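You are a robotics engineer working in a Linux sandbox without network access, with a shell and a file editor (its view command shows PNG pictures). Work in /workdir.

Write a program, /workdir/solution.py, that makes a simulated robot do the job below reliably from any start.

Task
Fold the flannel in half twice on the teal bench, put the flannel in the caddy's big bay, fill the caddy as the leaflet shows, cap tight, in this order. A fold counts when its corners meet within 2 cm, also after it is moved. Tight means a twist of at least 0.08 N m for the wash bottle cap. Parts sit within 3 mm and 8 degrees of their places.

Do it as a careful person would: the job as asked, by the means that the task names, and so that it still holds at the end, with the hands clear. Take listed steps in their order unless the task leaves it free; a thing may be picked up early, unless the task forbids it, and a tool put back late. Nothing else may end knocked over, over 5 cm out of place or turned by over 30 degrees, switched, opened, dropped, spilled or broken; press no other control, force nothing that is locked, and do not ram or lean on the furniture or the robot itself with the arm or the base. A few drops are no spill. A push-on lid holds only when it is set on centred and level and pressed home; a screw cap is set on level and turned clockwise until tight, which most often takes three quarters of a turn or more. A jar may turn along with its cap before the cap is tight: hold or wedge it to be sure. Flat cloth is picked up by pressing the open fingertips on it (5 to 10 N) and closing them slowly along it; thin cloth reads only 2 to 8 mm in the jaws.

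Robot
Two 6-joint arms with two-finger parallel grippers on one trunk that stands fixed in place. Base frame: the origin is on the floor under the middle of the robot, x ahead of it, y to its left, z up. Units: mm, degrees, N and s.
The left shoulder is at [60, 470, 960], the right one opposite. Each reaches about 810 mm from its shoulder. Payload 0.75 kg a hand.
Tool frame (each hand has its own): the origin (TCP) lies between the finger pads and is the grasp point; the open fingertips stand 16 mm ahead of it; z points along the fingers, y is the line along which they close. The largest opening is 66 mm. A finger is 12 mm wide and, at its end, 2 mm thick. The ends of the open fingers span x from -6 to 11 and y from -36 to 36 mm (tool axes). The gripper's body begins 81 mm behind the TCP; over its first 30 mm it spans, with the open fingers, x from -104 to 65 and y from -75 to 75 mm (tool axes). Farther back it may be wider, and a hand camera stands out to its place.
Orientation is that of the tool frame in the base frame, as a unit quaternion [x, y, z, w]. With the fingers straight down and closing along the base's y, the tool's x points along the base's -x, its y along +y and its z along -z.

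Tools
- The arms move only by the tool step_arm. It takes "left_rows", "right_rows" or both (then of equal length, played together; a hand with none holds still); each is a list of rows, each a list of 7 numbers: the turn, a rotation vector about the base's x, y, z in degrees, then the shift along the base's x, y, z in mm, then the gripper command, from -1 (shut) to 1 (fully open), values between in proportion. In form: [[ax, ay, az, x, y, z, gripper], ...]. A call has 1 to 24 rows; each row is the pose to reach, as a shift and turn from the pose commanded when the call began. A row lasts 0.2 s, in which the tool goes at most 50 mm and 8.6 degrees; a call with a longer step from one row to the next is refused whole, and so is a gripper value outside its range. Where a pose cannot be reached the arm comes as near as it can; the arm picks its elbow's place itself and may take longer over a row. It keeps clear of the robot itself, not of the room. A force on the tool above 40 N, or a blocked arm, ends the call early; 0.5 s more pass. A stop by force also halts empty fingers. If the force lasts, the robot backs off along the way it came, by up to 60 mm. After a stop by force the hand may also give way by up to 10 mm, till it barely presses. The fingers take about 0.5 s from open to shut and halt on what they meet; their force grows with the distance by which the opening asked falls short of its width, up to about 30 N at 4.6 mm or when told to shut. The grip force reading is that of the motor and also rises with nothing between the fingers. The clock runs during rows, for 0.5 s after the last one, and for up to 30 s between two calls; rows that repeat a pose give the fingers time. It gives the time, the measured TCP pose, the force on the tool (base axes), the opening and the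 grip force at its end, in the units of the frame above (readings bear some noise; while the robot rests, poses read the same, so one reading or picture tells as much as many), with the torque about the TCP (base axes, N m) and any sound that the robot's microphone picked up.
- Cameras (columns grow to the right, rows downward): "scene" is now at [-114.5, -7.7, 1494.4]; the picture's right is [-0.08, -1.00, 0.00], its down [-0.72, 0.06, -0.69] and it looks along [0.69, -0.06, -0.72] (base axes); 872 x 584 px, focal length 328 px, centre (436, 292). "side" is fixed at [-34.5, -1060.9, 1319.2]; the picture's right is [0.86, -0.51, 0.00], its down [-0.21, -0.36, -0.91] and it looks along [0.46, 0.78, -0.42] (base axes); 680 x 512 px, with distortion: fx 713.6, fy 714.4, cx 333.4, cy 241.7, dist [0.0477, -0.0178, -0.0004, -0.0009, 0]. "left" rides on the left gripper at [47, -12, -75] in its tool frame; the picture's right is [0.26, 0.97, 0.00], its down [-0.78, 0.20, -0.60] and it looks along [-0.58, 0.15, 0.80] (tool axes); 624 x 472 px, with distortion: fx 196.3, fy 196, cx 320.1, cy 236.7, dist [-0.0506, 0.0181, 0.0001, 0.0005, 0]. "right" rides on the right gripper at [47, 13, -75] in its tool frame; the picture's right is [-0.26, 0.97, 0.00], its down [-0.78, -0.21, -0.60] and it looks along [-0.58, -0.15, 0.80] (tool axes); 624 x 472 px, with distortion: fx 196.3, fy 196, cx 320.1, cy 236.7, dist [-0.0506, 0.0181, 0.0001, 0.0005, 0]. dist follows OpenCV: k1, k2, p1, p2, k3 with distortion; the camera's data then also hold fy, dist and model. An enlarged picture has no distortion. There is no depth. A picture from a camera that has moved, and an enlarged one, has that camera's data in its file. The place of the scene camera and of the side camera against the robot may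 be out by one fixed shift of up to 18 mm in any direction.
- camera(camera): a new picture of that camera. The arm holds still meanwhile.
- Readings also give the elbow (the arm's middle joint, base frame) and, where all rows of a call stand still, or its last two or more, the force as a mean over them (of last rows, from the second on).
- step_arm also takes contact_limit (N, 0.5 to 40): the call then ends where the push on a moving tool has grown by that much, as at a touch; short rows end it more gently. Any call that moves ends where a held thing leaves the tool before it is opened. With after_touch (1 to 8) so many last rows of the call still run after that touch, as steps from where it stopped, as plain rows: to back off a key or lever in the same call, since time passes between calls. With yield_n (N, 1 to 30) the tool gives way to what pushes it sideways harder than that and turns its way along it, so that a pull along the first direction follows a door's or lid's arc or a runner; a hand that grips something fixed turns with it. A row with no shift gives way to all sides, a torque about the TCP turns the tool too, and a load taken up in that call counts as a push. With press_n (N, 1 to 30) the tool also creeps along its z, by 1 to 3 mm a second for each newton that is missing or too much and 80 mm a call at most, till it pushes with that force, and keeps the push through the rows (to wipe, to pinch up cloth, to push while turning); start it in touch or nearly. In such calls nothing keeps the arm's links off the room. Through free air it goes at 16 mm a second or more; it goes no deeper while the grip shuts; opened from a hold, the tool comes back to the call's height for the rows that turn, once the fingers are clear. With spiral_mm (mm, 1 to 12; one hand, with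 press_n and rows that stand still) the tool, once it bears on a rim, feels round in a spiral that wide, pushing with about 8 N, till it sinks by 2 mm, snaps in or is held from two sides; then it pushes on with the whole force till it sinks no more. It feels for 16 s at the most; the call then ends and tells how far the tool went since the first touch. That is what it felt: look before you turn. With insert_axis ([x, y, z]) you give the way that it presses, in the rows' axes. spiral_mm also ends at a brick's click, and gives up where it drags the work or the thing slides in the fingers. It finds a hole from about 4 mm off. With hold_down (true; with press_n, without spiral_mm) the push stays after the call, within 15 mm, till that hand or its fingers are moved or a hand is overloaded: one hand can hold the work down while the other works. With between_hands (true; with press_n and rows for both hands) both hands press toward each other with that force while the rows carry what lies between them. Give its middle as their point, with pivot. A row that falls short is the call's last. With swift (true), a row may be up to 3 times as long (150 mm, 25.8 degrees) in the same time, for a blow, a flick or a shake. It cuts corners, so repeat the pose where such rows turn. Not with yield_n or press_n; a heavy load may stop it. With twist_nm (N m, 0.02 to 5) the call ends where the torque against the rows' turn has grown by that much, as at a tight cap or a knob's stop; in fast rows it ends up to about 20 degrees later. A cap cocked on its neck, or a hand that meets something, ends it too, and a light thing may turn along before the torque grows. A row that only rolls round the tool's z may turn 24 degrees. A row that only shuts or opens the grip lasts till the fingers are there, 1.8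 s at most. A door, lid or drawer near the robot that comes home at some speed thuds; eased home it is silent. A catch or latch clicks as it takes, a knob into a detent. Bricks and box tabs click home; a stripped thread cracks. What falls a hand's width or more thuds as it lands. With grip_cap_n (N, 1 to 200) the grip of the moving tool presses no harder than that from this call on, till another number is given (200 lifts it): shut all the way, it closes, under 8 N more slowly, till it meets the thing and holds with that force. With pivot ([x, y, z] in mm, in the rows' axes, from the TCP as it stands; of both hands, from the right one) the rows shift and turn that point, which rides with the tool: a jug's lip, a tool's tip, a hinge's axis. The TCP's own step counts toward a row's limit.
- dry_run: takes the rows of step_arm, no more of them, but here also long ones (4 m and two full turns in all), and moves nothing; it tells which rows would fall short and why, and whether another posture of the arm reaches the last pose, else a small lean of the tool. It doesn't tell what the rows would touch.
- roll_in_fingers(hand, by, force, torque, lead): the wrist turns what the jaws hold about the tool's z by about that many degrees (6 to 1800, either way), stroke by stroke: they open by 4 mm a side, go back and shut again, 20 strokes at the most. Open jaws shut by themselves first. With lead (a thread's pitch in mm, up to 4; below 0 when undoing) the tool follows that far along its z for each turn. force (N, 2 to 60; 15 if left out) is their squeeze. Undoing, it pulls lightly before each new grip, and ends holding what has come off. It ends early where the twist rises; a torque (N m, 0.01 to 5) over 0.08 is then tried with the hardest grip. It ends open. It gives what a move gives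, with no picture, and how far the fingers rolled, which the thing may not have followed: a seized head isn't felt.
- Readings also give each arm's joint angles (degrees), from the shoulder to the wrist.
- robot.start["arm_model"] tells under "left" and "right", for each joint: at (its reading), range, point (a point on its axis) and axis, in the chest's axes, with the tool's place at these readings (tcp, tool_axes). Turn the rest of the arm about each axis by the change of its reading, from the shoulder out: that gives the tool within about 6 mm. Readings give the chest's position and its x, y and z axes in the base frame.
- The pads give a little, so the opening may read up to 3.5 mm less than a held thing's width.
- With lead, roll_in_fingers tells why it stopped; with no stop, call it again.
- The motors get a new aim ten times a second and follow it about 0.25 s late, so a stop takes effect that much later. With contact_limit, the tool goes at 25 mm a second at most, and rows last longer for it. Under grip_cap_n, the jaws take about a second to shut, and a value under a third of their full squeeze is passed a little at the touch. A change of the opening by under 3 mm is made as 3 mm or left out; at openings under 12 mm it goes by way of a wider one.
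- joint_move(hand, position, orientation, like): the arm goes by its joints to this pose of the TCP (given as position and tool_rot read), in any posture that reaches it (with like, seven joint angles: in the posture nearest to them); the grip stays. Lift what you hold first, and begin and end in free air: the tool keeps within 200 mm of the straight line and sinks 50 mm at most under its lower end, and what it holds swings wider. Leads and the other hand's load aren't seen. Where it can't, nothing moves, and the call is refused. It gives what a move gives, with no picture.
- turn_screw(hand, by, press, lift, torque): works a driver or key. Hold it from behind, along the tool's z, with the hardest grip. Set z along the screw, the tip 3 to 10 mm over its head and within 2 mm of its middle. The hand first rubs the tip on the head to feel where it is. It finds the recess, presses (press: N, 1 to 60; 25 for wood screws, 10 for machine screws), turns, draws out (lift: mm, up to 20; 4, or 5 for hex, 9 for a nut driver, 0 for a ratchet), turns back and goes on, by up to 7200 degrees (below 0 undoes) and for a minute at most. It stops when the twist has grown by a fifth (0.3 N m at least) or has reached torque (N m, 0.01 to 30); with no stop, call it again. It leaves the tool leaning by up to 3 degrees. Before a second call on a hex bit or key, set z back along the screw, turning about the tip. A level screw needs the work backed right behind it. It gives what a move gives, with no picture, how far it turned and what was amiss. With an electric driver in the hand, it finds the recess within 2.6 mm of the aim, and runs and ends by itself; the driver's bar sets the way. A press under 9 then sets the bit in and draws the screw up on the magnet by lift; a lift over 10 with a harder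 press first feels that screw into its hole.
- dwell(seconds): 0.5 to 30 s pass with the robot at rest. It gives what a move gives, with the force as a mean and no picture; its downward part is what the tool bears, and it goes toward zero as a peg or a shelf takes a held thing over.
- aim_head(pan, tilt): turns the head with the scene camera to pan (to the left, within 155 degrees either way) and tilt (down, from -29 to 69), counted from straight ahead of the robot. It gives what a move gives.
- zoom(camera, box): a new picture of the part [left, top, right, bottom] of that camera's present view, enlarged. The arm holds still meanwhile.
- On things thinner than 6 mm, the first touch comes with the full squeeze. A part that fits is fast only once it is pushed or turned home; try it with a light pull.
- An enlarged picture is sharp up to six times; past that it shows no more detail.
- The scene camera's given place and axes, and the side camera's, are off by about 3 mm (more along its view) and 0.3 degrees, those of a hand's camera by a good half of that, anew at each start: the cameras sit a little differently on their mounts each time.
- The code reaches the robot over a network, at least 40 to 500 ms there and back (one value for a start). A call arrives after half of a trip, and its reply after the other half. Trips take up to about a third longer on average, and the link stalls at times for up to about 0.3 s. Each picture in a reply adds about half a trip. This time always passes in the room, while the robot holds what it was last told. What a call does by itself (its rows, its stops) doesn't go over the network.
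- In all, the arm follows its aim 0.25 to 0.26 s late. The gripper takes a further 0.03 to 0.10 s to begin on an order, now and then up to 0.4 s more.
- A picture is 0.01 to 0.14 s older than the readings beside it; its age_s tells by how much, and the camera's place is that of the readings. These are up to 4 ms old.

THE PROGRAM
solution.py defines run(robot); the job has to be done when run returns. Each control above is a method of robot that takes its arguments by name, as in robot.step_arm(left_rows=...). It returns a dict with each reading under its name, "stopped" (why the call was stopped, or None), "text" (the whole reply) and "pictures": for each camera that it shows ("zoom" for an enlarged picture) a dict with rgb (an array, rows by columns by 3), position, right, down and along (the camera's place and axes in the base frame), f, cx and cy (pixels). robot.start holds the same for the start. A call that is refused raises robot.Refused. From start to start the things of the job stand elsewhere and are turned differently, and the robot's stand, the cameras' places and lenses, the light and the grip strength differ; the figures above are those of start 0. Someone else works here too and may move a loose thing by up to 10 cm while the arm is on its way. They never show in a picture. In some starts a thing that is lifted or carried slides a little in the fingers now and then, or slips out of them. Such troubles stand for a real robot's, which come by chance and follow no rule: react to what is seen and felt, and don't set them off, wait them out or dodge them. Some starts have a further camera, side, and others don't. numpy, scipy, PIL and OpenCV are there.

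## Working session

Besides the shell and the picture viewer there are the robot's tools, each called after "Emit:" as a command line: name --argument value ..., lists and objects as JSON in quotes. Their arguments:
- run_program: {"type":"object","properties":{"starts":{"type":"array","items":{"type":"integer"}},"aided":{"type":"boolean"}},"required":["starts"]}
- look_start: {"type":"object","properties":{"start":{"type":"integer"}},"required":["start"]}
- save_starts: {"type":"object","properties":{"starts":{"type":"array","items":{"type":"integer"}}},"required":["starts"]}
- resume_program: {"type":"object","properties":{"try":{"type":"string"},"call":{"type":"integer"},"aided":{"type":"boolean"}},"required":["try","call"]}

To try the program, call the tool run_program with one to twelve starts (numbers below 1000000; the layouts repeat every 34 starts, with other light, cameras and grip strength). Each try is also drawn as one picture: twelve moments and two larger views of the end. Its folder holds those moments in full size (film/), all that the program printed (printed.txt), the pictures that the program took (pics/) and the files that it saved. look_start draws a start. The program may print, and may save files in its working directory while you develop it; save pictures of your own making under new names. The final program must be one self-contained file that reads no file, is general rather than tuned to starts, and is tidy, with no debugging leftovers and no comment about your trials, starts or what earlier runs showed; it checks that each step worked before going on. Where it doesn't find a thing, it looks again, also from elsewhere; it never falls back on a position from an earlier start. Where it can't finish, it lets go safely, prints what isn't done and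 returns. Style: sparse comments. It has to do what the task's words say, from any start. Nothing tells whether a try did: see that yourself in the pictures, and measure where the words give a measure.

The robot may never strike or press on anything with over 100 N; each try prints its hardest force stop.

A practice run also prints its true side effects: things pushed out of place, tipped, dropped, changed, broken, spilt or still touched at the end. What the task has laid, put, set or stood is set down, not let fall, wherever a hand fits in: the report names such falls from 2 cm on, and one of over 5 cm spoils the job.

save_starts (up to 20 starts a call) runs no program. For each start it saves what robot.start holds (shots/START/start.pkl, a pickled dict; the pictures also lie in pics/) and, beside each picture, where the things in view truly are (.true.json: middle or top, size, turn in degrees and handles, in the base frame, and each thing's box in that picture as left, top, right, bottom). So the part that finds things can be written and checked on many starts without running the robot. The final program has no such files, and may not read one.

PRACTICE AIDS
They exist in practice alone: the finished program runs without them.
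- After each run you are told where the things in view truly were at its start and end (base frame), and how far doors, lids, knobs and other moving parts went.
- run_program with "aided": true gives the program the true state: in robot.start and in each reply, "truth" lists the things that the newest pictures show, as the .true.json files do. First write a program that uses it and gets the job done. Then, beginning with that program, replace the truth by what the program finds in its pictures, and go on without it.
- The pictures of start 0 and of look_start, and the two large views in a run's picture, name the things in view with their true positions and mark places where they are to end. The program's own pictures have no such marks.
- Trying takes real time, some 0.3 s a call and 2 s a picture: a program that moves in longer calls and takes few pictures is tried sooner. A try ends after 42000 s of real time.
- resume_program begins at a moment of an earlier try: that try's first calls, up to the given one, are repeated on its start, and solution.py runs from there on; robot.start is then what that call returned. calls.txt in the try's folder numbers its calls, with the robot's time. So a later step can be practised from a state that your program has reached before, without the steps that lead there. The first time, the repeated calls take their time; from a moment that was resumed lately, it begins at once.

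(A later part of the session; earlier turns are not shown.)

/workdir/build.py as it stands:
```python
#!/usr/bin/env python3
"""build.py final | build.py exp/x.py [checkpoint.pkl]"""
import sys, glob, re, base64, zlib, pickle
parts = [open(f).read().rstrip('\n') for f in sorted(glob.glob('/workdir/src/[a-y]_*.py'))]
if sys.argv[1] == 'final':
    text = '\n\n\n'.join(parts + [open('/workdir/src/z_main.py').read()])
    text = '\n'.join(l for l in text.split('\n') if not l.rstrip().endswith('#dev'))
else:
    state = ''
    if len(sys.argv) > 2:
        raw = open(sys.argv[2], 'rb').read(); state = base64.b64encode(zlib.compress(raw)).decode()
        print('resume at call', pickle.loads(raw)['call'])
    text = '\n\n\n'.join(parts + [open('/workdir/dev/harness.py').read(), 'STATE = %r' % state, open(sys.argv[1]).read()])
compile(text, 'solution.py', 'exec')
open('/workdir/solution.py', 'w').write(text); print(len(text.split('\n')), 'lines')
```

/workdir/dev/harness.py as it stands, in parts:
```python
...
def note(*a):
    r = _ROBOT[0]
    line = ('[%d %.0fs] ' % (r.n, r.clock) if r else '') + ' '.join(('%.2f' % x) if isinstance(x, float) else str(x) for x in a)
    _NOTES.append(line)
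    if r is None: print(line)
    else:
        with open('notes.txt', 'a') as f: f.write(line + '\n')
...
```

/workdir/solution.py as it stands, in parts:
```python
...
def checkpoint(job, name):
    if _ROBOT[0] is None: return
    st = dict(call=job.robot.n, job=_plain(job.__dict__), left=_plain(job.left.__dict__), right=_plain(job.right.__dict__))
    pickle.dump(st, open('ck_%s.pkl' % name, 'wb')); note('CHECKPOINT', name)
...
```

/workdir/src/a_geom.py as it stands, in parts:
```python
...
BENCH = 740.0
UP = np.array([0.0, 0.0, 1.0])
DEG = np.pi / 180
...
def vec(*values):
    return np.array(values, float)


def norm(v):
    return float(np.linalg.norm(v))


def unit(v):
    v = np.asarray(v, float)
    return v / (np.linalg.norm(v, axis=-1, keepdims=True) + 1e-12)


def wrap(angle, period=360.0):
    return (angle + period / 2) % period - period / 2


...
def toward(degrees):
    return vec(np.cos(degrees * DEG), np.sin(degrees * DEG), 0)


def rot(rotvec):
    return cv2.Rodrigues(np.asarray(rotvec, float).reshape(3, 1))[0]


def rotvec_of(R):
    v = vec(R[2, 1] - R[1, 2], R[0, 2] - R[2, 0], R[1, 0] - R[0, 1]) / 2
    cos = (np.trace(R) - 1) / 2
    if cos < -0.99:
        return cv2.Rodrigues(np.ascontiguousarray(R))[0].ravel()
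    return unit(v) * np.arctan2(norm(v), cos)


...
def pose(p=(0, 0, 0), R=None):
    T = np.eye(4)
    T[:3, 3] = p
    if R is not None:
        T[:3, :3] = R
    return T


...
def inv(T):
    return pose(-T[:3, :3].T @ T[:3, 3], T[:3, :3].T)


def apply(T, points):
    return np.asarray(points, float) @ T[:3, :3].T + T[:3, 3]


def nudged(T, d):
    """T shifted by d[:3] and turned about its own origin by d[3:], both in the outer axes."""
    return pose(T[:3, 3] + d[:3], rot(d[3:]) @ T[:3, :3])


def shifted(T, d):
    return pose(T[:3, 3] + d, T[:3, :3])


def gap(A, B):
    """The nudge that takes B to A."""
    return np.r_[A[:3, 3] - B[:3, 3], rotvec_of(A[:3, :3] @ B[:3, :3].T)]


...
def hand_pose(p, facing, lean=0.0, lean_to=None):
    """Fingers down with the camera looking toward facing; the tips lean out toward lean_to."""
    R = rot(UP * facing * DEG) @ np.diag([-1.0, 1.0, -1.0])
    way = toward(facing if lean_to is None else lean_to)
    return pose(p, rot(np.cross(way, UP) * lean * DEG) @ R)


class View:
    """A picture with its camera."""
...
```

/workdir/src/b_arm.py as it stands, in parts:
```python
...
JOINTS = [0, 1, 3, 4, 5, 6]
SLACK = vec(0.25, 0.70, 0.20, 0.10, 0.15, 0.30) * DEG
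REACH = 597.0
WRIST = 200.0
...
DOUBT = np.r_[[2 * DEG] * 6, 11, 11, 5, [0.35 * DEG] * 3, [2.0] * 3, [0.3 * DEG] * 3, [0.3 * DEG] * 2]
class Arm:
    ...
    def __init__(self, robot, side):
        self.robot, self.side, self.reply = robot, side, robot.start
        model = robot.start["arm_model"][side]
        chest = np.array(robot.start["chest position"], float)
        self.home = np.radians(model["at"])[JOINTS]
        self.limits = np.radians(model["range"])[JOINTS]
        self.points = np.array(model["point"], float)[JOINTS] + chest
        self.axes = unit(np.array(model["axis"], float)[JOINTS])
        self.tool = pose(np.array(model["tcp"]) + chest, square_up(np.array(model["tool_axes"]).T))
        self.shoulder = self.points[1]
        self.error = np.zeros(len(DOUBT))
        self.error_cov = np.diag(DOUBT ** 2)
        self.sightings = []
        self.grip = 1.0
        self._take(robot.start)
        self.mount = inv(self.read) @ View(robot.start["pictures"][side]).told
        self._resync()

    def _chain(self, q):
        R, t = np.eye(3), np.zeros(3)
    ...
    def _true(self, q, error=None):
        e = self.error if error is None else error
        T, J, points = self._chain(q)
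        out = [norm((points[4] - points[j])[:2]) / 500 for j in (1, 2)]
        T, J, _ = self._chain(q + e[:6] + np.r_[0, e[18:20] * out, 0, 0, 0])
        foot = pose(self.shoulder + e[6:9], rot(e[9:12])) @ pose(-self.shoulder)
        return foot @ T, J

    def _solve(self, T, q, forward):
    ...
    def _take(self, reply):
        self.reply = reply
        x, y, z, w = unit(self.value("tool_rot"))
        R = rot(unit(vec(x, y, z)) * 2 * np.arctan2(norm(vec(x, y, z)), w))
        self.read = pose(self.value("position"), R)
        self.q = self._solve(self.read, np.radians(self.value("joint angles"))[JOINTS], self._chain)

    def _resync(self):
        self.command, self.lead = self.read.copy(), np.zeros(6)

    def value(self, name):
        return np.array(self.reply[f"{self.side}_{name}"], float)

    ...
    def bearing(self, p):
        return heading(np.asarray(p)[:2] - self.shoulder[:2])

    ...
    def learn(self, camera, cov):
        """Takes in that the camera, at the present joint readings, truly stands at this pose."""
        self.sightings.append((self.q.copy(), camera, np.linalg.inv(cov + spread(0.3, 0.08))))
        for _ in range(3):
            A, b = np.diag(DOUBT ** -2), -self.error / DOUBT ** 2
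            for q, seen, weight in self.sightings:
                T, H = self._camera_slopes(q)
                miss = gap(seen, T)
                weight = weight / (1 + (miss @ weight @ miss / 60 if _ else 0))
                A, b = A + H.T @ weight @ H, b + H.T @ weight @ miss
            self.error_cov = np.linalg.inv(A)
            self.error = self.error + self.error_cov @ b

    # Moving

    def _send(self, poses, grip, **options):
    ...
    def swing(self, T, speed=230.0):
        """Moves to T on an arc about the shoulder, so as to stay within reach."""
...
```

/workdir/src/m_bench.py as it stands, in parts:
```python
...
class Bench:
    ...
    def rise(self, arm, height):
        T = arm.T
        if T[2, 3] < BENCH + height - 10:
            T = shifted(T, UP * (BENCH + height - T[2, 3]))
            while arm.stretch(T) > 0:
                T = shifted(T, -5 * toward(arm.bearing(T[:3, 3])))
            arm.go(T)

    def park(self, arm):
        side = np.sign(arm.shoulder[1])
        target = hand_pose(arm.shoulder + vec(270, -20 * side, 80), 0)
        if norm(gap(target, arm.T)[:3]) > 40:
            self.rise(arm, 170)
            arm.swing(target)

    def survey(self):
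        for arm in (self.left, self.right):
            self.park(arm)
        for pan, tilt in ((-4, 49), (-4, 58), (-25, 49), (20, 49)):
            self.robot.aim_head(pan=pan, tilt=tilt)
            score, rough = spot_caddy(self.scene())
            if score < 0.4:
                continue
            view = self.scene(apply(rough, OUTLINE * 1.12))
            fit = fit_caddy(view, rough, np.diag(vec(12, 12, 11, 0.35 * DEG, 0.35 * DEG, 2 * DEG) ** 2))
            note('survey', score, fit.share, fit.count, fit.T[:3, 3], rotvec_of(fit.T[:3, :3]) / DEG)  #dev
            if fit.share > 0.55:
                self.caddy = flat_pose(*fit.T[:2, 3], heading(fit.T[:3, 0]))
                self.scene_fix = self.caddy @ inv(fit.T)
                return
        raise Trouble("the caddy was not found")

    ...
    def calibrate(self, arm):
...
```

```bash
cd /workdir && python3 - <<'EOF'
import pickle,numpy as np
np.set_printoptions(linewidth=200,suppress=True,precision=2)
L=pickle.load(open('/workdir/runs/010_start10/log.pkl','rb'))
for n,name,kw,r in L[106:152]:
    print(n,r['right_joint angles'],r['right_position'],r['right_wrist_force'],r['right_wrist_torque'],np.array(kw['right_rows'][-1][:6]))
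EOF
```

```text
106 [40.0, 32.9, 0.0, 84.1, -0.1, 65.4, 0.0] [421.5, -166.6, 844.0] [-4.5, -3.8, 0.5] [0.01, -0.05, 0.02] [-0.01  0.01  0.   -0.05 -0.04 -0.06]
107 [40.0, 32.9, 0.0, 84.1, -0.1, 65.4, 0.0] [421.6, -166.5, 844.1] [-4.3, -2.5, -0.4] [-0.01, -0.04, 0.0] [ 0.07  0.06 -0.04 -0.2   0.24 -0.  ]
108 [40.0, 32.9, 0.0, 84.1, -0.1, 65.4, 0.0] [421.7, -166.4, 844.1] [-3.1, -3.7, -0.3] [0.0, -0.05, 0.05] [ 0.07  0.06 -0.04 -0.2   0.24  0.  ]
109 [40.0, 32.9, 0.0, 84.1, -0.1, 65.4, 0.0] [421.7, -166.4, 844.2] [-1.2, -1.0, 0.3] [-0.04, 0.01, 0.05] [ 0.07  0.06 -0.04 -0.2   0.24  0.  ]
110 [40.0, 32.9, 0.0, 84.0, -0.1, 65.4, 0.0] [421.7, -166.3, 844.2] [-0.2, -0.7, -0.2] [-0.03, -0.01, 0.01] [ 0.07  0.06 -0.04 -0.2   0.24  0.  ]
111 [40.0, 32.9, 0.0, 84.1, 0.3, 65.2, 0.0] [421.5, -164.7, 844.1] [0.8, 1.0, -0.6] [-0.04, -0.03, -0.01] [ 0.07  0.06 -0.04 -0.2   0.24  0.  ]
112 [40.0, 32.9, 0.0, 84.1, 0.3, 65.2, 0.0] [421.5, -164.7, 844.2] [-0.3, -0.3, -0.1] [-0.01, -0.06, 0.02] [ 0.07  0.06 -0.04 -0.2   0.24  0.  ]
113 [40.1, 32.9, 0.0, 84.1, 0.3, 65.2, 0.0] [421.5, -164.7, 844.1] [1.7, 1.0, 0.4] [0.04, -0.08, 0.06] [ 0.07  0.06 -0.04 -0.2   0.24  0.  ]
114 [40.1, 32.9, 0.0, 84.1, 0.3, 65.2, 0.0] [421.3, -164.8, 844.2] [-1.3, 0.2, -1.2] [0.04, -0.09, 0.03] [ 0.07  0.06 -0.04 -0.2   0.24  0.  ]
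115 [40.1, 32.9, 0.0, 84.1, 0.3, 65.2, 0.0] [421.2, -164.8, 844.2] [0.8, 1.5, 0.6] [-0.01, 0.02, 0.02] [ 0.07  0.06 -0.04 -0.2   0.24  0.  ]
116 [40.1, 32.9, 0.0, 84.1, 0.8, 64.9, 0.0] [421.0, -162.9, 844.0] [3.7, 2.1, 1.0] [-0.08, 0.04, 0.08] [ 0.07  0.06 -0.04 -0.2   0.24  0.  ]
117 [40.1, 32.9, 0.0, 84.1, 0.8, 64.9, 0.0] [421.0, -162.9, 843.9] [2.5, 1.1, 0.3] [0.02, -0.1, 0.06] [-0.07 -0.06  0.04  0.2  -0.24 -0.  ]
118 [40.1, 32.9, 0.0, 84.1, 0.6, 65.2, 0.1] [420.6, -164.3, 844.1] [-1.7, -1.6, -0.6] [0.07, -0.01, 0.06] [-0.07 -0.06  0.04  0.2  -0.24 -0.  ]
119 [40.1, 32.9, 0.0, 84.1, 0.6, 65.2, 0.1] [420.4, -164.0, 844.1] [-0.2, -0.7, -0.5] [0.02, -0.07, -0.06] [-0.07 -0.06  0.04  0.2  -0.24 -0.  ]
120 [40.1, 32.9, 0.0, 84.1, 0.6, 65.2, 0.1] [420.4, -164.1, 844.1] [0.1, 0.3, -0.1] [-0.05, 0.03, -0.04] [-0.07 -0.06  0.04  0.2  -0.24 -0.  ]
121 [40.1, 32.9, 0.0, 84.1, 0.7, 65.2, 0.1] [420.4, -164.1, 844.1] [-0.3, 0.8, 0.6] [-0.08, 0.02, 0.0] [-0.07 -0.06  0.04  0.2  -0.24 -0.  ]
122 [40.1, 32.9, 0.0, 84.1, 0.7, 65.2, 0.1] [420.5, -164.1, 844.1] [1.5, 2.3, -0.9] [-0.02, -0.02, -0.01] [-0.07 -0.06  0.04  0.2  -0.24 -0.  ]
123 [40.1, 32.9, 0.0, 84.1, 0.0, 65.3, 0.2] [421.7, -166.0, 844.3] [-2.3, -1.9, -0.8] [0.06, -0.05, 0.01] [-0.07 -0.06  0.04  0.2  -0.24 -0.  ]
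124 [40.1, 32.9, 0.0, 84.1, 0.1, 65.4, 0.2] [421.4, -166.1, 844.4] [-1.3, -1.2, 0.2] [-0.04, -0.06, 0.03] [-0.07 -0.06  0.04  0.2  -0.24 -0.  ]
125 [40.1, 32.9, 0.0, 84.1, 0.1, 65.4, 0.2] [421.5, -166.1, 844.4] [-1.2, -0.2, -1.3] [0.01, -0.06, 0.02] [-0.07 -0.06  0.04  0.2  -0.24 -0.  ]
126 [40.1, 32.9, 0.0, 84.1, 0.1, 65.4, 0.2] [421.6, -166.0, 844.5] [-3.4, -2.3, 0.1] [-0.02, -0.03, 0.0] [-0.07 -0.06  0.04  0.2  -0.24  0.  ]
127 [40.1, 32.9, 0.0, 84.0, 0.1, 65.4, 0.2] [421.7, -165.9, 844.6] [-2.8, -2.3, 0.1] [-0.06, -0.05, -0.01] [ 0.1   0.09 -0.06 -0.3   0.35  0.  ]
128 [40.1, 32.9, 0.0, 84.0, 0.1, 65.4, 0.2] [421.7, -165.9, 844.6] [-1.1, -0.9, 0.9] [-0.02, -0.01, 0.0] [-0.06  0.08  0.   -0.27 -0.22  0.  ]
129 [40.0, 32.9, 0.0, 84.0, 0.1, 65.4, 0.2] [421.8, -165.9, 844.6] [-1.4, -1.7, -0.8] [-0.03, -0.03, 0.01] [-0.06  0.08  0.   -0.27 -0.22  0.  ]
130 [40.0, 32.9, 0.0, 84.0, 0.1, 65.4, 0.2] [421.8, -165.9, 844.7] [-1.4, -1.2, -0.6] [-0.06, -0.05, 0.05] [-0.06  0.08  0.   -0.27 -0.22  0.01]
131 [40.0, 32.9, 0.0, 84.0, 0.1, 65.3, 0.2] [421.9, -165.7, 844.6] [3.3, 3.0, 0.1] [-0.08, 0.02, 0.01] [-0.06  0.08  0.   -0.27 -0.22  0.01]
132 [40.0, 32.9, 0.0, 84.1, -0.2, 65.4, 0.3] [421.9, -166.8, 844.1] [0.0, 0.2, -0.9] [0.09, 0.0, 0.06] [-0.06  0.08  0.   -0.27 -0.22  0.01]
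133 [40.1, 32.8, 0.0, 84.1, -0.2, 65.5, 0.3] [421.7, -166.9, 844.1] [4.1, 2.3, 0.1] [-0.06, 0.13, 0.05] [-0.06  0.08  0.   -0.27 -0.22  0.01]
134 [40.1, 32.9, 0.0, 84.1, 0.1, 65.8, 0.3] [419.9, -166.7, 844.5] [-2.6, -2.0, 0.5] [-0.01, -0.11, -0.01] [-0.06  0.08  0.   -0.27 -0.22  0.01]
135 [40.1, 32.9, 0.0, 84.1, 0.1, 65.8, 0.3] [419.9, -166.7, 844.5] [-0.8, -0.6, 0.2] [-0.02, -0.07, 0.02] [-0.06  0.08  0.   -0.27 -0.22  0.01]
136 [40.1, 32.9, 0.0, 84.1, 0.1, 65.8, 0.3] [419.9, -166.7, 844.5] [1.7, 2.1, -0.1] [-0.05, 0.01, -0.03] [-0.06  0.08  0.   -0.27 -0.22  0.01]
137 [40.1, 32.8, 0.0, 84.1, 0.1, 65.8, 0.3] [419.8, -166.7, 844.4] [4.2, 2.4, 0.1] [-0.06, 0.02, -0.03] [-0.06  0.08  0.   -0.27 -0.22  0.01]
138 [40.1, 32.8, 0.0, 84.4, 0.2, 65.7, 0.3] [419.2, -167.3, 843.1] [4.1, 4.6, 0.2] [-0.1, 0.02, 0.01] [-0.06  0.08  0.   -0.27 -0.22  0.01]
139 [40.1, 32.8, 0.0, 84.4, -0.1, 66.1, 0.3] [418.4, -169.3, 843.1] [-1.7, -1.7, -0.5] [0.09, -0.05, -0.08] [-0.06  0.08  0.   -0.27 -0.22  0.01]
140 [40.1, 32.8, 0.0, 84.4, -0.1, 66.1, 0.3] [418.4, -169.3, 843.2] [-1.2, -0.7, -0.4] [0.06, -0.05, -0.04] [ 0.06 -0.08 -0.    0.27  0.22 -0.01]
141 [40.1, 32.8, 0.0, 84.4, -0.1, 66.1, 0.3] [418.4, -169.2, 843.2] [-0.6, -0.7, -0.9] [0.04, -0.06, -0.07] [ 0.06 -0.08 -0.    0.27  0.22 -0.01]
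142 [40.1, 32.8, 0.0, 84.4, -0.1, 66.0, 0.3] [418.6, -168.9, 843.3] [1.0, 0.8, -0.9] [-0.06, 0.03, -0.05] [ 0.06 -0.08 -0.    0.27  0.22 -0.01]
143 [40.1, 32.8, 0.0, 84.4, -0.1, 65.7, 0.3] [419.5, -167.7, 843.1] [1.3, 0.7, -1.2] [0.0, -0.08, 0.05] [ 0.06 -0.08 -0.    0.27  0.22 -0.01]
144 [40.1, 32.8, 0.0, 84.4, -0.1, 65.7, 0.3] [419.5, -167.7, 843.1] [1.5, 0.1, -0.6] [0.04, -0.07, 0.0] [ 0.06 -0.08 -0.    0.27  0.22 -0.01]
145 [40.1, 32.8, 0.0, 84.3, -0.1, 65.8, 0.3] [419.1, -167.9, 843.3] [-3.2, -2.3, -1.2] [0.01, -0.07, 0.06] [ 0.06 -0.08 -0.    0.27  0.22 -0.01]
146 [40.1, 32.8, 0.0, 84.3, -0.1, 65.8, 0.3] [419.2, -167.8, 843.4] [-2.0, -1.8, -1.0] [0.01, -0.06, 0.01] [ 0.06 -0.08 -0.    0.27  0.22 -0.01]
147 [40.1, 32.8, 0.0, 84.3, -0.1, 65.8, 0.3] [419.3, -167.7, 843.5] [-3.1, -2.2, -0.4] [0.01, -0.01, 0.0] [ 0.06 -0.08 -0.    0.27  0.22 -0.01]
148 [40.1, 32.8, 0.0, 84.3, 0.0, 65.4, 0.3] [420.6, -166.8, 843.7] [0.6, 1.1, -1.0] [-0.07, 0.02, 0.03] [ 0.06 -0.08 -0.    0.27  0.22 -0.01]
149 [40.1, 32.8, 0.0, 84.3, 0.0, 65.4, 0.3] [420.6, -166.8, 843.7] [0.3, -0.1, -0.4] [-0.12, 0.06, -0.02] [ 0.06 -0.08 -0.    0.27  0.22 -0.01]
150 [40.1, 32.8, 0.0, 84.3, 0.0, 65.4, 0.3] [420.7, -166.8, 843.7] [0.7, -0.1, -0.1] [-0.1, 0.02, 0.01] [ 0.06 -0.08 -0.    0.27  0.22 -0.  ]
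151 [40.1, 32.8, 0.0, 84.3, 0.0, 65.4, 0.3] [420.7, -166.7, 843.8] [-1.6, -1.4, -0.8] [-0.02, -0.07, -0.02] [ 0.06 -0.08 -0.    0.27  0.22 -0.  ]
```

```bash
cd /workdir && cat > exp/e3.py <<'EOF'
def experiment(job):
    rb = job.robot; arm = job.right
    r = rb.joint_move(hand=arm.side, position=list(arm.value('position')), orientation=list(arm.value('tool_rot')), like=list(arm.value('joint angles')))
    arm._resync(); arm._take(r)
    p = arm.shoulder + toward(0) * 480; p[2] = 860
    arm.swing(hand_pose(p, 0))
    C = arm.command
    for name, d in (('y', vec(0, 1, 0)), ('x', vec(1, 0, 0)), ('z', vec(0, 0, -1))):
        for k in range(4): C = shifted(C, d * 2.5); arm._send([C], 1.0)
        p0 = arm.read[:3, 3].copy(); out = []
        for k in range(16):
            C = shifted(C, d * .25); arm._send([C], 1.0)
            out.append(str((arm.read[:3, 3] - p0).round(1)))
        note(name, ' '.join(out))
    for name, d in (('y', vec(0, 1, 0)), ('x', vec(1, 0, 0))):
        out = []
        for k in range(12):
            G = shifted(C, d * .25 * k)
            arm._send([shifted(G, vec(6, -6, 25) * s) for s in (.5, 1, 1, 1, .7, .45, .25, .12, .04, 0)], 1.0)
            if k == 0: p0 = arm.read[:3, 3].copy()
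            out.append(str((arm.read[:3, 3] - p0).round(1)))
        note('re', name, ' '.join(out))
EOF
./build.py exp/e3.py
```

```text
828 lines
```

Emit:
run_program --starts '[10]' --aided true

```text
start 10: the program ran to its end; ended at 119 s after 86 calls; force stops 0; side effects: none; picture: runs/011_start10/film.png
truly, at the start (base frame, mm): flannel middle [421.0, 226.0, 741.0], its own corners [[281.0, 398.0, 741.0], [250.0, 98.0, 741.0], [552.0, 60.0, 741.0], [583.0, 361.0, 743.0]], 100% lying open; teal bench top [570.0, 30.0, 740.0], turned -90.0 degrees; caddy's big bay top [501.0, -120.0, 748.0], turned -90.0 degrees; velvet record brush middle [295.0, -291.0, 758.0], turned 59.0 degrees; record wash bottle middle [445.0, -276.0, 780.0], turned -82.0 degrees; record weight middle [472.0, -442.0, 758.0], turned -153.0 degrees; spindle adapter middle [342.0, -390.0, 749.0], turned -136.0 degrees; spindle adapter middle [607.0, -348.0, 749.0], turned -31.0 degrees; stylus brush middle [637.0, -192.0, 760.0], turned 139.0 degrees; wash bottle cap middle [676.0, -333.0, 749.0], turned 39.0 degrees; brush stand middle [545.0, -285.0, 749.0], turned 180.0 degrees; record care caddy middle [435.0, -120.0, 761.0], turned -90.0 degrees
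truly, at the end (base frame, mm): flannel middle [421.0, 226.0, 741.0], its own corners [[281.0, 398.0, 741.0], [250.0, 98.0, 741.0], [552.0, 60.0, 741.0], [583.0, 361.0, 743.0]], 100% lying open; teal bench top [570.0, 30.0, 740.0], turned -90.0 degrees; caddy's big bay top [501.0, -120.0, 748.0], turned -90.0 degrees; velvet record brush middle [295.0, -291.0, 758.0], turned 59.0 degrees; record wash bottle middle [445.0, -276.0, 780.0], turned -82.0 degrees; record weight middle [472.0, -442.0, 758.0], turned -153.0 degrees; spindle adapter middle [342.0, -390.0, 749.0], turned -136.0 degrees; spindle adapter middle [607.0, -348.0, 749.0], turned -31.0 degrees; stylus brush middle [637.0, -192.0, 760.0], turned 139.0 degrees; wash bottle cap middle [676.0, -333.0, 749.0], turned 39.0 degrees; brush stand middle [545.0, -285.0, 749.0], turned 180.0 degrees; record care caddy middle [435.0, -120.0, 761.0], turned -90.0 degrees
```

```bash
cd /workdir && cat runs/011_*/notes.txt
```

```text
[22 20s] y [0.1 0.  0. ] [0.2 0.5 0.1] [0.3 0.5 0.1] [0.7 0.9 0.1] [0.7 1.3 0.2] [0.8 1.4 0.2] [0.7 1.7 0.2] [0.7 1.8 0.2] [0.8 2.2 0.2] [0.8 2.2 0.1] [0.9 2.1 0.1] [1.  2.5 0.1] [1.  2.5 0.1] [1.  2.6 0.1] [1.  2.8 0.1] [1.1 4.3 0. ]
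[42 38s] x [ 0.7 -0.2  0.6] [ 0.8 -0.2  0.7] [ 0.9 -0.2  0.7] [ 0.8 -0.2  0.7] [ 0.9 -0.2  0.7] [ 1.  -0.2  0.8] [ 1.5 -0.2  0.4] [ 1.6 -0.1  0.4] [ 1.7 -0.1  0.4] [1.7 0.  0.5] [2.3 0.2 1. ] [2.4 0.2 1.1] [2.5 0.3 1.1] [2.4 0.3 1.1] [2.5 0.4 1.1] [2.6 0.4 1.1]
[62 55s] z [-0.1  0.  -0.2] [-0.4  0.1 -0.6] [-0.2  0.1 -0.8] [-0.3  0.1 -1. ] [-0.3  0.  -1.2] [-0.2  0.  -1.4] [-0.6  0.  -2.1] [-0.8  0.  -2.5] [-1.   0.  -2.6] [-1.  -0.1 -2.8] [-1.  0. -3.] [-1.1  0.  -3.1] [-1.1  0.  -3.3] [-1.3  0.  -3.4] [-1.4  0.1 -4.5] [-1.3  0.1 -4.6]
[74 87s] re y [0. 0. 0.] [-1.  -1.  -1.3] [-0.6 -0.7 -1. ] [-1.  -0.4 -1.2] [ 0.2  0.1 -0.7] [-1.3  0.6 -2.1] [-1.5  1.1 -2.5] [-1.3  1.5 -1.8] [-2.7  1.3 -3.6] [-1.8  1.7 -1.8] [-0.2  1.1 -0.7] [-2.4  1.8 -2.8]
[86 119s] re x [0. 0. 0.] [-1.3 -0.4 -1.6] [-1.1 -0.5 -1.3] [-0.7 -0.7 -0.8] [-0.6 -1.5 -0.6] [-1.2 -0.1 -1.7] [0.9 0.6 0.2] [0.8 0.6 0.3] [ 0.9 -1.9 -0.4] [ 1.1 -0.3  0.1] [ 2.  -0.4  0.3] [ 2.8 -0.9 -0.4]
[86 119s] END wall 95.34 cpu 0.67
```

```bash
cd /workdir
grep -n -i -E "press|row's line" runs/006_start9/printed.txt | cut -c1-420 | head; sed -n '/# Moving/,$p' src/b_arm.py | head -5
```

```text
95:STOP stopped in row 3 (right hand): the force on the tool changed by as much as was asked; the commanded pose now lies on the row's line, as far along as the tool got clock: 98.5
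130:stopped in row 3 (right hand): the force on the tool changed by as much as was asked; the commanded pose now lies on the row's line, as far along as the tool got
134:press t 104.9 p [457.0, -559.0, 756.8] err [ 7.   1.  26.8] [ 0.1 -0.7  0.9] F [-2.7, 0.0, 8.6] [0.25, 0.07, 0.09] w 65.9 0.1
    # Moving

    def _send(self, poses, grip, **options):
        commands, grips = [self.command], []
        for T, g in zip(poses, np.broadcast_to(grip, len(poses))):
```

```bash
cd /workdir && python3 - <<'EOF'
s=open('src/b_arm.py').read()
s=s.replace("SLACK = vec(0.25, 0.70, 0.20, 0.10, 0.15, 0.30) * DEG\n","")
s=s.replace('''        self.mount = inv(self.read) @ View(robot.start["pictures"][side]).told
        self._resync()
''','''        self.mount = inv(self.read) @ View(robot.start["pictures"][side]).told
        self.command, self.aim, self.goal = None, self.T, self.q
        self.trend, self.bias = np.zeros(6), np.zeros(6)
''')
s=s.replace('''    def _resync(self):
        self.command, self.lead = self.read.copy(), np.zeros(6)

''','')
s=s[:s.index('    # Moving')]+'''    # Moving

    def _lead(self, q):
        """How far each joint's command has to lead it: by its sag, and by its friction on the side it moves to."""
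        T, _, points = self._chain(q)
        out = norm(((T[:3, 3] + points[4]) / 2 - self.shoulder)[:2])
        low = vec(-0.27, 0.1 - 0.0042 * out, -0.7, -0.15, -0.3, -0.3)
        high = vec(0.27, 0.3 - 0.0014 * out, -0.2, 0.15, 0.2, 0.3)
        return ((high + low) + self.trend * (high - low)) / 2 * DEG + self.bias

    def sync(self):
        """In free air: sets the commanded pose outright, so that it is known."""
        self.trend, self.bias = np.zeros(6), np.zeros(6)
        T = self._chain(self.q + self._lead(self.q))[0]
        half = rotvec_of(T[:3, :3]) / 2
        quaternion = np.r_[unit(half) * np.sin(norm(half)), np.cos(norm(half))]
        self._take(self.robot.joint_move(hand=self.side, position=T[:3, 3].tolist(), orientation=quaternion.tolist(),
                                         like=self.value("joint angles").tolist()))
        self.command, self.aim, self.goal = T, self.T, self.q

    def _send(self, poses, grip, **options):
        commands, grips = [self.command], []
        for T, g in zip(poses, np.broadcast_to(grip, len(poses))):
            last = commands[-1]
            d = gap(T, last)
            count = int(max(norm(d[:3]) / 49, norm(d[3:]) / (8.4 * DEG))) + 1
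            commands += [nudged(last, d * (i + 1) / count) for i in range(count)]
            grips += [g] * count
        for first in range(0, len(grips), 24):
            batch = commands[first + 1:first + 25]
            rows = []
            for T, g in zip(batch, grips[first:]):
                d = gap(T, self.command)
                rows.append([float(v) for v in (*np.degrees(d[3:]), *d[:3], g)])
            self._take(self.robot.step_arm(**{f"{self.side}_rows": rows}, **options))
            self.command, self.grip = batch[-1], rows[-1][6]
            if self.reply["stopped"]:
                self.command, self.aim, self.goal = self.read.copy(), self.T, self.q
                return self.reply["stopped"]
        return None

    def follow(self, path, width=None, trim=False, **options):
        """Plays tool poses, one a row. With trim, the last move's miss is made up for. Returns why it stopped."""
        q, commands = self.q, []
        for T in path:
            goal = self._solve(T, q, self._true)
            trend = np.clip(self.trend + (goal - q) / (0.08 * DEG), -1, 1)
            if trim and not commands:
                gain = np.where(trend * self.trend > 0, 0.85, 0.45)
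                self.bias = np.clip(self.bias + gain * (self.goal - q), -1.5 * DEG, 1.5 * DEG)
            self.bias = self.bias * np.exp(-np.abs(goal - q).max() / (40 * DEG))
            q, self.trend = goal, trend
            aim = q + self._lead(q)
            aim[2] = max(aim[2], 15 * DEG)
            commands.append(self._chain(aim)[0])
        self.aim, self.goal = path[-1], q
        return self._send(commands, self.grip if width is None else np.clip(width / 33 - 1, -1, 1), **options)

    def go(self, *stops, speed=200.0, **options):
        """Moves in straight lines through these tool poses, easing out at the last."""
        path, last = [], self.aim
        for k, T in enumerate(stops):
            d = gap(T, last)
            count = int(max(norm(d[:3]) / (0.2 * speed), norm(d[3:]) / (min(7.5, speed / 15) * DEG))) + 1
            steps = np.arange(1, count + 1) / count
            if k == len(stops) - 1 and max(norm(d[:3]), 200 * norm(d[3:])) / count > 10:
                steps = np.r_[steps[:-1], 1 - 0.4 / count, 1 - 0.12 / count, 1 - 0.02 / count, 1]
            path += [nudged(last, d * s) for s in steps]
            last = T
        return self.follow(path, **options)

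    def swing(self, T, speed=230.0, **options):
        """Moves to T on an arc about the shoulder, so as to stay within reach."""
        hub = pose(self.shoulder * vec(1, 1, 0))
        turn = wrap(self.bearing(T[:3, 3]) - self.bearing(self.aim[:3, 3]))
        count = int(abs(turn) / 20) + 1

        def swung(A, angle):
            return hub @ pose(R=rot(UP * angle * DEG)) @ inv(hub) @ A

        d = gap(swung(T, -turn), self.aim)
        return self.go(*[swung(nudged(self.aim, d * s), turn * s) for s in np.arange(1, count + 1) / count],
                       speed=speed, **options)

    def settle(self, T, point=(0, 0, 0), within=0.8, depth=1.2, turn=1.0, tries=6):
        """Corrects the pose until this point of the tool lies so near to where T would have it."""
        for left in range(tries, -1, -1):
            now = self.T
            miss, twist = apply(T, point) - apply(now, point), gap(T, now)[3:]
            near = norm(miss[:2]) <= within and abs(miss[2]) <= depth and norm(twist) <= turn * DEG
            note('   settle', miss, twist / DEG)  #dev
            if near or not left:
                return near
            R = rot(twist * np.clip(2 * norm(twist) / (turn * DEG) - 1, 0, 1)) @ now[:3, :3]
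            miss[2] *= np.clip(2 * abs(miss[2]) / depth - 1, 0, 1)
            goal = pose(apply(now, point) + miss - R @ np.asarray(point, float), R)
            if self.follow([goal], trim=True):
                return False

    def set_width(self, width, rows=1, **options):
        """Moves the fingers, over so many rows, with the arm still."""
        grips = np.linspace(self.grip, np.clip(width / 33 - 1, -1, 1), rows + 1)[1:]
        return self._send([self.command] * rows, grips, **options)
'''
open('src/b_arm.py','w').write(s)
s=open('src/m_bench.py').read()
s=s.replace('''        for arm in (self.left, self.right):
            self.park(arm)
''','''        for arm in (self.left, self.right):
            arm.sync()
            self.park(arm)
''')
s=s.replace("        T = arm.T\n        if T[2, 3] < BENCH","        T = arm.aim\n        if T[2, 3] < BENCH")
open('src/m_bench.py','w').write(s)
s=open('src/b_arm.py').read()
s=s.replace('''            self.error = self.error + self.error_cov @ b
''','''            self.error = self.error + self.error_cov @ b
        self.aim = self._true(self.goal)[0]
''')
open('src/b_arm.py','w').write(s)
EOF
cat > exp/e1.py <<'EOF'
def experiment(job):
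    job.survey()
    for arm in (job.right, job.left):
        job.calibrate(arm); note(arm.side, arm.error / DOUBT)
        if arm is job.right:
            for x, y in [(370, -60), (305, -185), (380, -190), (300, -85), (450, -400)]:
                T = hand_pose((x, y, BENCH + 130), arm.bearing((x, y)))
                arm.swing(T); note('swing', gap(T, arm.T) / vec(1, 1, 1, DEG, DEG, DEG))
                T = shifted(T, -UP * 20); arm.go(T, speed=60)
                note('ok', arm.settle(T, (0, 0, 30), within=.35, tries=10))
                for k in range(3):
                    T = shifted(T, -UP * 2); arm.follow([shifted(arm.aim, -UP * 2)]); note('  down', gap(T, arm.T)[:3])
        job.park(arm)
    checkpoint(job, 'cal')
EOF
./build.py exp/e1.py
```

```text
832 lines
```

Emit:
run_program --starts '[9]' --aided true

```text
start 9: the program ran to its end; ended at 122 s after 92 calls; force stops 0; side effects: none; picture: runs/012_start9/film.png
truly, at the start (base frame, mm): flannel middle [475.0, 216.0, 741.0], its own corners [[327.0, 381.0, 741.0], [310.0, 80.0, 741.0], [613.0, 57.0, 741.0], [630.0, 358.0, 743.0]], 100% lying open; teal bench top [570.0, 30.0, 740.0], turned -90.0 degrees; caddy's big bay top [501.0, -120.0, 748.0], turned -90.0 degrees; velvet record brush middle [295.0, -314.0, 758.0], turned -89.0 degrees; record wash bottle middle [475.0, -273.0, 780.0], turned -32.0 degrees; record weight middle [428.0, -413.0, 758.0], turned -83.0 degrees; spindle adapter middle [529.0, -392.0, 749.0], turned 111.0 degrees; spindle adapter middle [599.0, -304.0, 749.0], turned 91.0 degrees; stylus brush middle [384.0, -315.0, 760.0], turned -133.0 degrees; wash bottle cap middle [245.0, -268.0, 749.0], turned -85.0 degrees; brush stand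 middle [545.0, -285.0, 749.0], turned 180.0 degrees; record care caddy middle [435.0, -120.0, 761.0], turned -90.0 degrees
truly, at the end (base frame, mm): flannel middle [475.0, 216.0, 741.0], its own corners [[327.0, 381.0, 741.0], [310.0, 80.0, 741.0], [613.0, 57.0, 741.0], [630.0, 358.0, 743.0]], 100% lying open; teal bench top [570.0, 30.0, 740.0], turned -90.0 degrees; caddy's big bay top [501.0, -120.0, 748.0], turned -90.0 degrees; velvet record brush middle [295.0, -314.0, 758.0], turned -89.0 degrees; record wash bottle middle [475.0, -273.0, 780.0], turned -32.0 degrees; record weight middle [428.0, -413.0, 758.0], turned -83.0 degrees; spindle adapter middle [529.0, -392.0, 749.0], turned 111.0 degrees; spindle adapter middle [599.0, -304.0, 749.0], turned 91.0 degrees; stylus brush middle [384.0, -315.0, 760.0], turned -133.0 degrees; wash bottle cap middle [245.0, -268.0, 749.0], turned -85.0 degrees; brush stand middle [545.0, -285.0, 749.0], turned 180.0 degrees; record care caddy middle [435.0, -120.0, 761.0], turned -90.0 degrees
```

```bash
cd /workdir && grep -v sight runs/012_*/notes.txt | cut -c1-110
```

```text
[7 9s] survey 0.75 0.97 919 [ 433.36 -126.97  752.62] [-0.26  0.16 -0.01]
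[17 26s] right [ 0.33  0.08 -0.19 -1.31 -0.03  0.22 -0.4  -0.31 -1.2  -0.36  0.39  0.06  0.1  -0.51 -0.01  0.0
[18 29s] swing [ 1.07  0.09  2.21  0.36 -0.23  0.21]
[19 30s]    settle [-0.07 -1.28  0.53] [-0.28  0.19 -0.08]
[20 32s]    settle [ 0.92 -0.01  0.77] [-0.22 -0.17 -0.08]
[21 32s]    settle [1.08 0.64 0.55] [-0.12 -0.12 -0.08]
[22 34s]    settle [0.95 1.15 0.75] [ 0.25 -0.32 -0.07]
[23 34s]    settle [0.4  0.8  1.97] [ 0.15 -0.37 -0.07]
[24 36s]    settle [-0.34 -0.06  0.27] [ 0.36 -0.52 -0.14]
[24 36s] ok True
[25 36s]   down [-1.59 -0.97 -1.94]
[26 37s]   down [-2.35 -1.89 -2.83]
[27 38s]   down [-2.43 -1.62 -1.65]
[28 41s] swing [-1.35 -2.21 -0.99 -0.05  0.1  -0.16]
[29 42s]    settle [-1.62 -1.23 -1.14] [-0.2   0.24 -0.15]
[30 43s]    settle [-1.7  -0.02 -0.46] [-0.15  0.38 -0.2 ]
[31 44s]    settle [-0.22  0.69 -0.86] [-0.31  0.44  0.09]
[32 45s]    settle [ 0.44  0.52 -0.58] [-0.21  0.49  0.2 ]
[33 46s]    settle [2.42 1.68 1.56] [ 0.18 -0.08  0.2 ]
[34 47s]    settle [ 1.   -0.3   0.19] [ 0.15 -0.23 -0.19]
[35 48s]    settle [ 0.46 -0.65 -0.03] [ 0.25 -0.18 -0.4 ]
[36 49s]    settle [-0.24  0.55  0.09] [ 0.36 -0.39 -0.39]
[37 50s]    settle [-1.11 -0.56 -0.21] [ 0.01 -0.18 -0.29]
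[38 51s]    settle [-2.76 -1.06 -1.05] [-0.25  0.34  0.32]
[39 52s]    settle [-0.61 -0.03 -0.86] [-0.16  0.39  0.31]
[39 52s] ok False
[40 53s]   down [ 0.63 -0.14 -0.53]
[41 54s]   down [ 0.77  0.02 -0.13]
[42 55s]   down [0.45 1.51 0.56]
[43 57s] swing [ 2.95  0.81  1.7   0.26 -0.49 -0.09]
[44 58s]    settle [-0.29 -0.56 -0.29] [ 0.11  0.04 -0.06]
[45 59s]    settle [ 0.12 -0.18  1.12] [ 0.11  0.04 -0.08]
[45 59s] ok True
[46 60s]   down [-0.06  0.43  0.19]
[47 61s]   down [-0.11 -0.38  0.23]
[48 62s]   down [-0.   -0.28 -0.66]
[49 64s] swing [ 1.2   2.75  2.03  0.58 -0.48 -0.03]
[50 65s]    settle [-1.06  0.14  0.32] [ 0.15  0.17 -0.05]
[51 66s]    settle [0.15 0.62 2.34] [ 0.1   0.   -0.07]
[52 67s]    settle [1.28 2.14 0.44] [ 0.47 -0.17 -0.05]
[53 68s]    settle [0.73 0.09 0.15] [ 0.53 -0.26  0.12]
[54 69s]    settle [-0.9  -2.03  1.13] [0.2  0.07 0.11]
[55 70s]    settle [-0.88 -1.64 -1.48] [-0.01  0.21 -0.3 ]
[56 71s]    settle [-0.08 -0.35 -1.38] [-0.01  0.21 -0.31]
[57 72s]    settle [ 1.02 -0.05  0.04] [-0.21  0.09 -0.17]
[58 73s]    settle [0.52 0.16 0.15] [-0.21  0.09 -0.32]
[59 74s]    settle [0.32 0.46 0.45] [-0.21  0.09 -0.33]
[60 75s]    settle [0.34 2.52 1.53] [ 0.27 -0.04 -0.42]
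[60 75s] ok False
[61 76s]   down [-0.12  0.36  1.05]
[62 77s]   down [0.6  0.77 1.98]
[63 78s]   down [0.22 0.36 0.38]
[64 81s] swing [-0.6  -0.77  0.02 -0.06 -0.09  0.07]
[65 82s]    settle [-1.47 -0.56  0.04] [0.03 0.38 0.05]
[66 83s]    settle [-0.62  0.24  0.16] [-0.06  0.13 -0.18]
[67 84s]    settle [-0.52  0.34 -0.34] [-0.05  0.13 -0.18]
[68 85s]    settle [ 0.38  0.45 -0.75] [-0.06  0.13 -0.18]
[69 86s]    settle [-1.16  0.06 -0.56] [-0.11  0.59 -0.07]
[70 87s]    settle [ 2.08  0.89 -1.08] [ 0.18  0.04 -0.06]
[71 88s]    settle [3.65 0.62 0.83] [ 0.35 -0.51  0.05]
[72 89s]    settle [ 1.24 -0.63  1.35] [ 0.25 -0.63  0.06]
[73 90s]    settle [ 0.61 -1.39  0.2 ] [-0.08 -0.67 -0.04]
[74 91s]    settle [-1.62 -0.95 -0.71] [-0.27 -0.01 -0.05]
[75 92s]    settle [-1.98 -0.56 -1.21] [-0.28  0.1  -0.05]
[75 92s] ok False
[76 93s]   down [-2.32 -0.28 -2.82]
[77 94s]   down [-2.12 -0.   -2.03]
[78 95s]   down [-1.42  0.17 -1.82]
[90 116s] left [-0.29 -0.22  0.29  1.17 -1.23 -1.16 -0.7  -0.49 -0.5  -0.14  0.11  0.05 -0.24 -0.63 -0.42  0.3
[92 122s] CHECKPOINT cal
[92 122s] END wall 85.43 cpu 5.73
```

```bash
cd /workdir && python3 - <<'EOF'
import pickle,numpy as np
np.set_printoptions(linewidth=200,suppress=True,precision=2)
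L=pickle.load(open('/workdir/runs/011_start10/log.pkl','rb'))
for n,name,kw,r in L[3:23]+L[46:63]:
    print(n,np.array(r['right_joint angles'])[[0,1,3,4,5,6]],r['right_position'],r['right_tool_rot'],r['right_wrist_force'],r['right_wrist_torque'])
EOF
```

```text
3 [-0.2 32.6 83.5  0.  65.5 -0.3] [535.4, -472.0, 848.9] [0.0, 1.0, 0.0, -0.014] [-7.2, -1.4, -0.3] [-0.03, 0.05, 0.05]
4 [ 0.  32.6 83.5  0.  65.5 -0.2] [535.6, -470.4, 848.7] [-0.001, 1.0, 0.0, -0.014] [-7.8, -1.0, 0.4] [-0.04, 0.05, 0.07]
5 [ 0.3 32.7 83.4  0.  65.5  0.1] [536.1, -467.6, 848.7] [-0.002, 1.0, 0.0, -0.014] [-3.1, -0.8, 0.1] [-0.03, 0.08, 0.1]
6 [ 0.6 32.7 83.4  0.  65.5  0.4] [535.9, -465.1, 848.7] [-0.002, 1.0, 0.0, -0.013] [-3.9, -2.2, 1.2] [0.0, -0.03, 0.06]
7 [ 0.6 32.7 83.4  0.  65.5  0.4] [536.0, -465.1, 848.7] [-0.002, 1.0, 0.0, -0.013] [-4.5, -0.4, -0.1] [0.01, -0.04, 0.11]
8 [ 0.7 32.7 83.4  0.  65.5  0.5] [536.1, -464.6, 848.8] [-0.001, 1.0, 0.0, -0.013] [-4.2, -0.8, -0.4] [-0.04, -0.05, 0.09]
9 [ 0.7 32.7 83.4  0.  65.5  0.5] [536.2, -464.6, 848.8] [-0.001, 1.0, 0.0, -0.013] [-4.3, -0.5, 0.0] [0.0, -0.07, 0.12]
10 [ 0.7 32.7 83.3  0.  65.5  0.5] [536.6, -464.2, 848.8] [-0.001, 1.0, 0.0, -0.013] [-4.6, -0.3, -0.2] [0.0, -0.06, 0.08]
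11 [ 0.7 32.7 83.3  0.  65.5  0.6] [536.6, -463.8, 848.9] [-0.001, 1.0, 0.0, -0.013] [-4.6, 0.6, 0.8] [-0.02, -0.08, 0.11]
12 [ 0.7 32.7 83.3  0.  65.5  0.6] [536.7, -463.7, 848.9] [-0.001, 1.0, 0.0, -0.013] [-5.0, -0.5, 0.1] [-0.04, -0.06, 0.07]
13 [ 0.8 32.7 83.3  0.  65.5  0.7] [536.6, -463.4, 848.9] [-0.001, 1.0, 0.0, -0.013] [-0.7, 0.1, -0.2] [-0.01, 0.05, 0.07]
14 [ 0.8 32.7 83.3  0.  65.5  0.7] [536.6, -463.3, 848.9] [-0.001, 1.0, 0.0, -0.013] [-1.0, -0.8, -0.7] [0.0, -0.02, 0.06]
15 [ 0.8 32.7 83.3  0.  65.5  0.7] [536.7, -462.9, 848.9] [-0.001, 1.0, 0.0, -0.013] [-0.9, 0.4, 0.7] [-0.03, 0.09, 0.06]
16 [ 0.9 32.7 83.3  0.  65.5  0.7] [536.7, -462.9, 848.8] [-0.001, 1.0, 0.0, -0.013] [-1.6, -0.1, 1.0] [0.0, 0.07, 0.1]
17 [ 0.9 32.8 83.3  0.  65.5  0.7] [536.8, -463.0, 848.8] [-0.001, 1.0, 0.0, -0.013] [-2.2, -0.3, -0.4] [0.01, 0.07, 0.06]
18 [ 0.9 32.8 83.3  0.  65.5  0.8] [536.9, -462.6, 848.8] [-0.001, 1.0, 0.0, -0.013] [-2.9, -0.3, 1.5] [-0.03, -0.04, 0.06]
19 [ 0.9 32.8 83.3  0.  65.5  0.8] [536.9, -462.6, 848.8] [-0.001, 1.0, 0.0, -0.013] [-1.8, -0.2, 0.9] [0.04, -0.03, 0.06]
20 [ 0.9 32.8 83.2  0.  65.5  0.8] [536.9, -462.5, 848.8] [-0.001, 1.0, 0.0, -0.013] [-2.6, -0.8, 0.1] [0.01, -0.04, 0.08]
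21 [ 1.  32.8 83.2  0.  65.5  0.9] [536.9, -462.3, 848.8] [-0.001, 1.0, 0.0, -0.013] [-2.9, -0.9, -0.6] [0.0, -0.01, 0.08]
22 [ 1.1 32.8 83.2  0.  65.5  1. ] [537.0, -460.8, 848.7] [0.0, 1.0, 0.0, -0.013] [-2.5, -0.5, 0.0] [-0.02, -0.03, 0.08]
46 [ 1.2 35.7 79.2  0.  66.   1. ] [552.2, -460.0, 842.5] [-0.001, 1.0, 0.0, -0.008] [0.6, -0.2, 2.5] [-0.01, 0.1, 0.09]
47 [ 1.2 35.7 79.2  0.  66.   1. ] [552.1, -460.0, 842.3] [-0.001, 1.0, 0.0, -0.009] [0.0, 0.0, 2.7] [0.0, 0.07, -0.01]
48 [ 1.2 35.8 79.2  0.  66.   1.1] [551.8, -459.9, 841.9] [-0.001, 1.0, 0.0, -0.009] [-0.8, 0.1, 1.9] [0.01, 0.07, 0.01]
49 [ 1.2 35.8 79.3  0.  65.9  1.1] [552.0, -459.9, 841.7] [-0.001, 1.0, 0.0, -0.009] [-0.3, -0.2, 1.8] [0.01, 0.12, -0.01]
50 [ 1.2 35.8 79.3  0.  65.9  1.1] [551.9, -459.9, 841.5] [-0.001, 1.0, 0.0, -0.009] [-0.2, 0.0, 1.1] [-0.02, 0.07, -0.02]
51 [ 1.2 35.8 79.3  0.  65.9  1.1] [551.9, -460.0, 841.3] [-0.001, 1.0, 0.0, -0.009] [-0.8, 0.3, 2.9] [-0.02, 0.12, -0.01]
52 [ 1.2 35.8 79.3  0.  65.9  1. ] [552.0, -460.0, 841.1] [-0.001, 1.0, 0.0, -0.009] [-1.1, -0.5, 2.4] [-0.01, 0.12, 0.04]
53 [ 1.2 35.9 79.4  0.  65.7  1.1] [551.6, -460.0, 840.4] [-0.001, 1.0, 0.0, -0.009] [1.7, -0.5, 1.8] [0.01, 0.08, 0.04]
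54 [ 1.2 35.9 79.5  0.  65.7  1.1] [551.4, -460.0, 840.0] [-0.001, 1.0, 0.0, -0.009] [1.2, -0.3, 1.8] [0.0, 0.09, 0.03]
55 [ 1.2 35.9 79.5  0.  65.7  1.1] [551.2, -460.0, 839.9] [-0.001, 1.0, 0.0, -0.009] [1.7, -0.8, 1.9] [0.0, 0.06, 0.05]
56 [ 1.2 35.9 79.5  0.  65.7  1.1] [551.2, -460.1, 839.7] [-0.001, 1.0, 0.0, -0.01] [0.9, -0.8, 2.6] [0.0, 0.08, 0.02]
57 [ 1.2 35.9 79.6  0.  65.7  1.1] [551.2, -460.0, 839.5] [-0.001, 1.0, 0.0, -0.01] [0.1, -1.7, 2.1] [0.01, 0.08, 0.01]
58 [ 1.2 35.9 79.6  0.  65.7  1.1] [551.1, -460.0, 839.4] [-0.001, 1.0, 0.0, -0.01] [0.1, -0.1, 1.7] [-0.01, 0.09, 0.04]
59 [ 1.2 35.9 79.6  0.  65.6  1.1] [551.1, -460.0, 839.2] [-0.001, 1.0, 0.0, -0.01] [0.8, -0.3, 2.0] [-0.01, 0.09, -0.01]
60 [ 1.2 35.9 79.6  0.  65.6  1.1] [550.9, -460.0, 839.1] [-0.001, 1.0, 0.0, -0.01] [0.1, 0.1, 2.4] [0.0, 0.1, 0.04]
61 [ 1.2 36.  79.6  0.  65.6  1.1] [550.8, -459.9, 838.0] [-0.001, 1.0, 0.0, -0.011] [-2.4, 0.6, 1.8] [-0.02, 0.1, -0.01]
62 [ 1.2 36.  79.6  0.  65.5  1.1] [550.9, -459.9, 837.9] [-0.001, 1.0, 0.0, -0.011] [-1.1, -0.6, 1.6] [-0.02, 0.11, 0.06]
```

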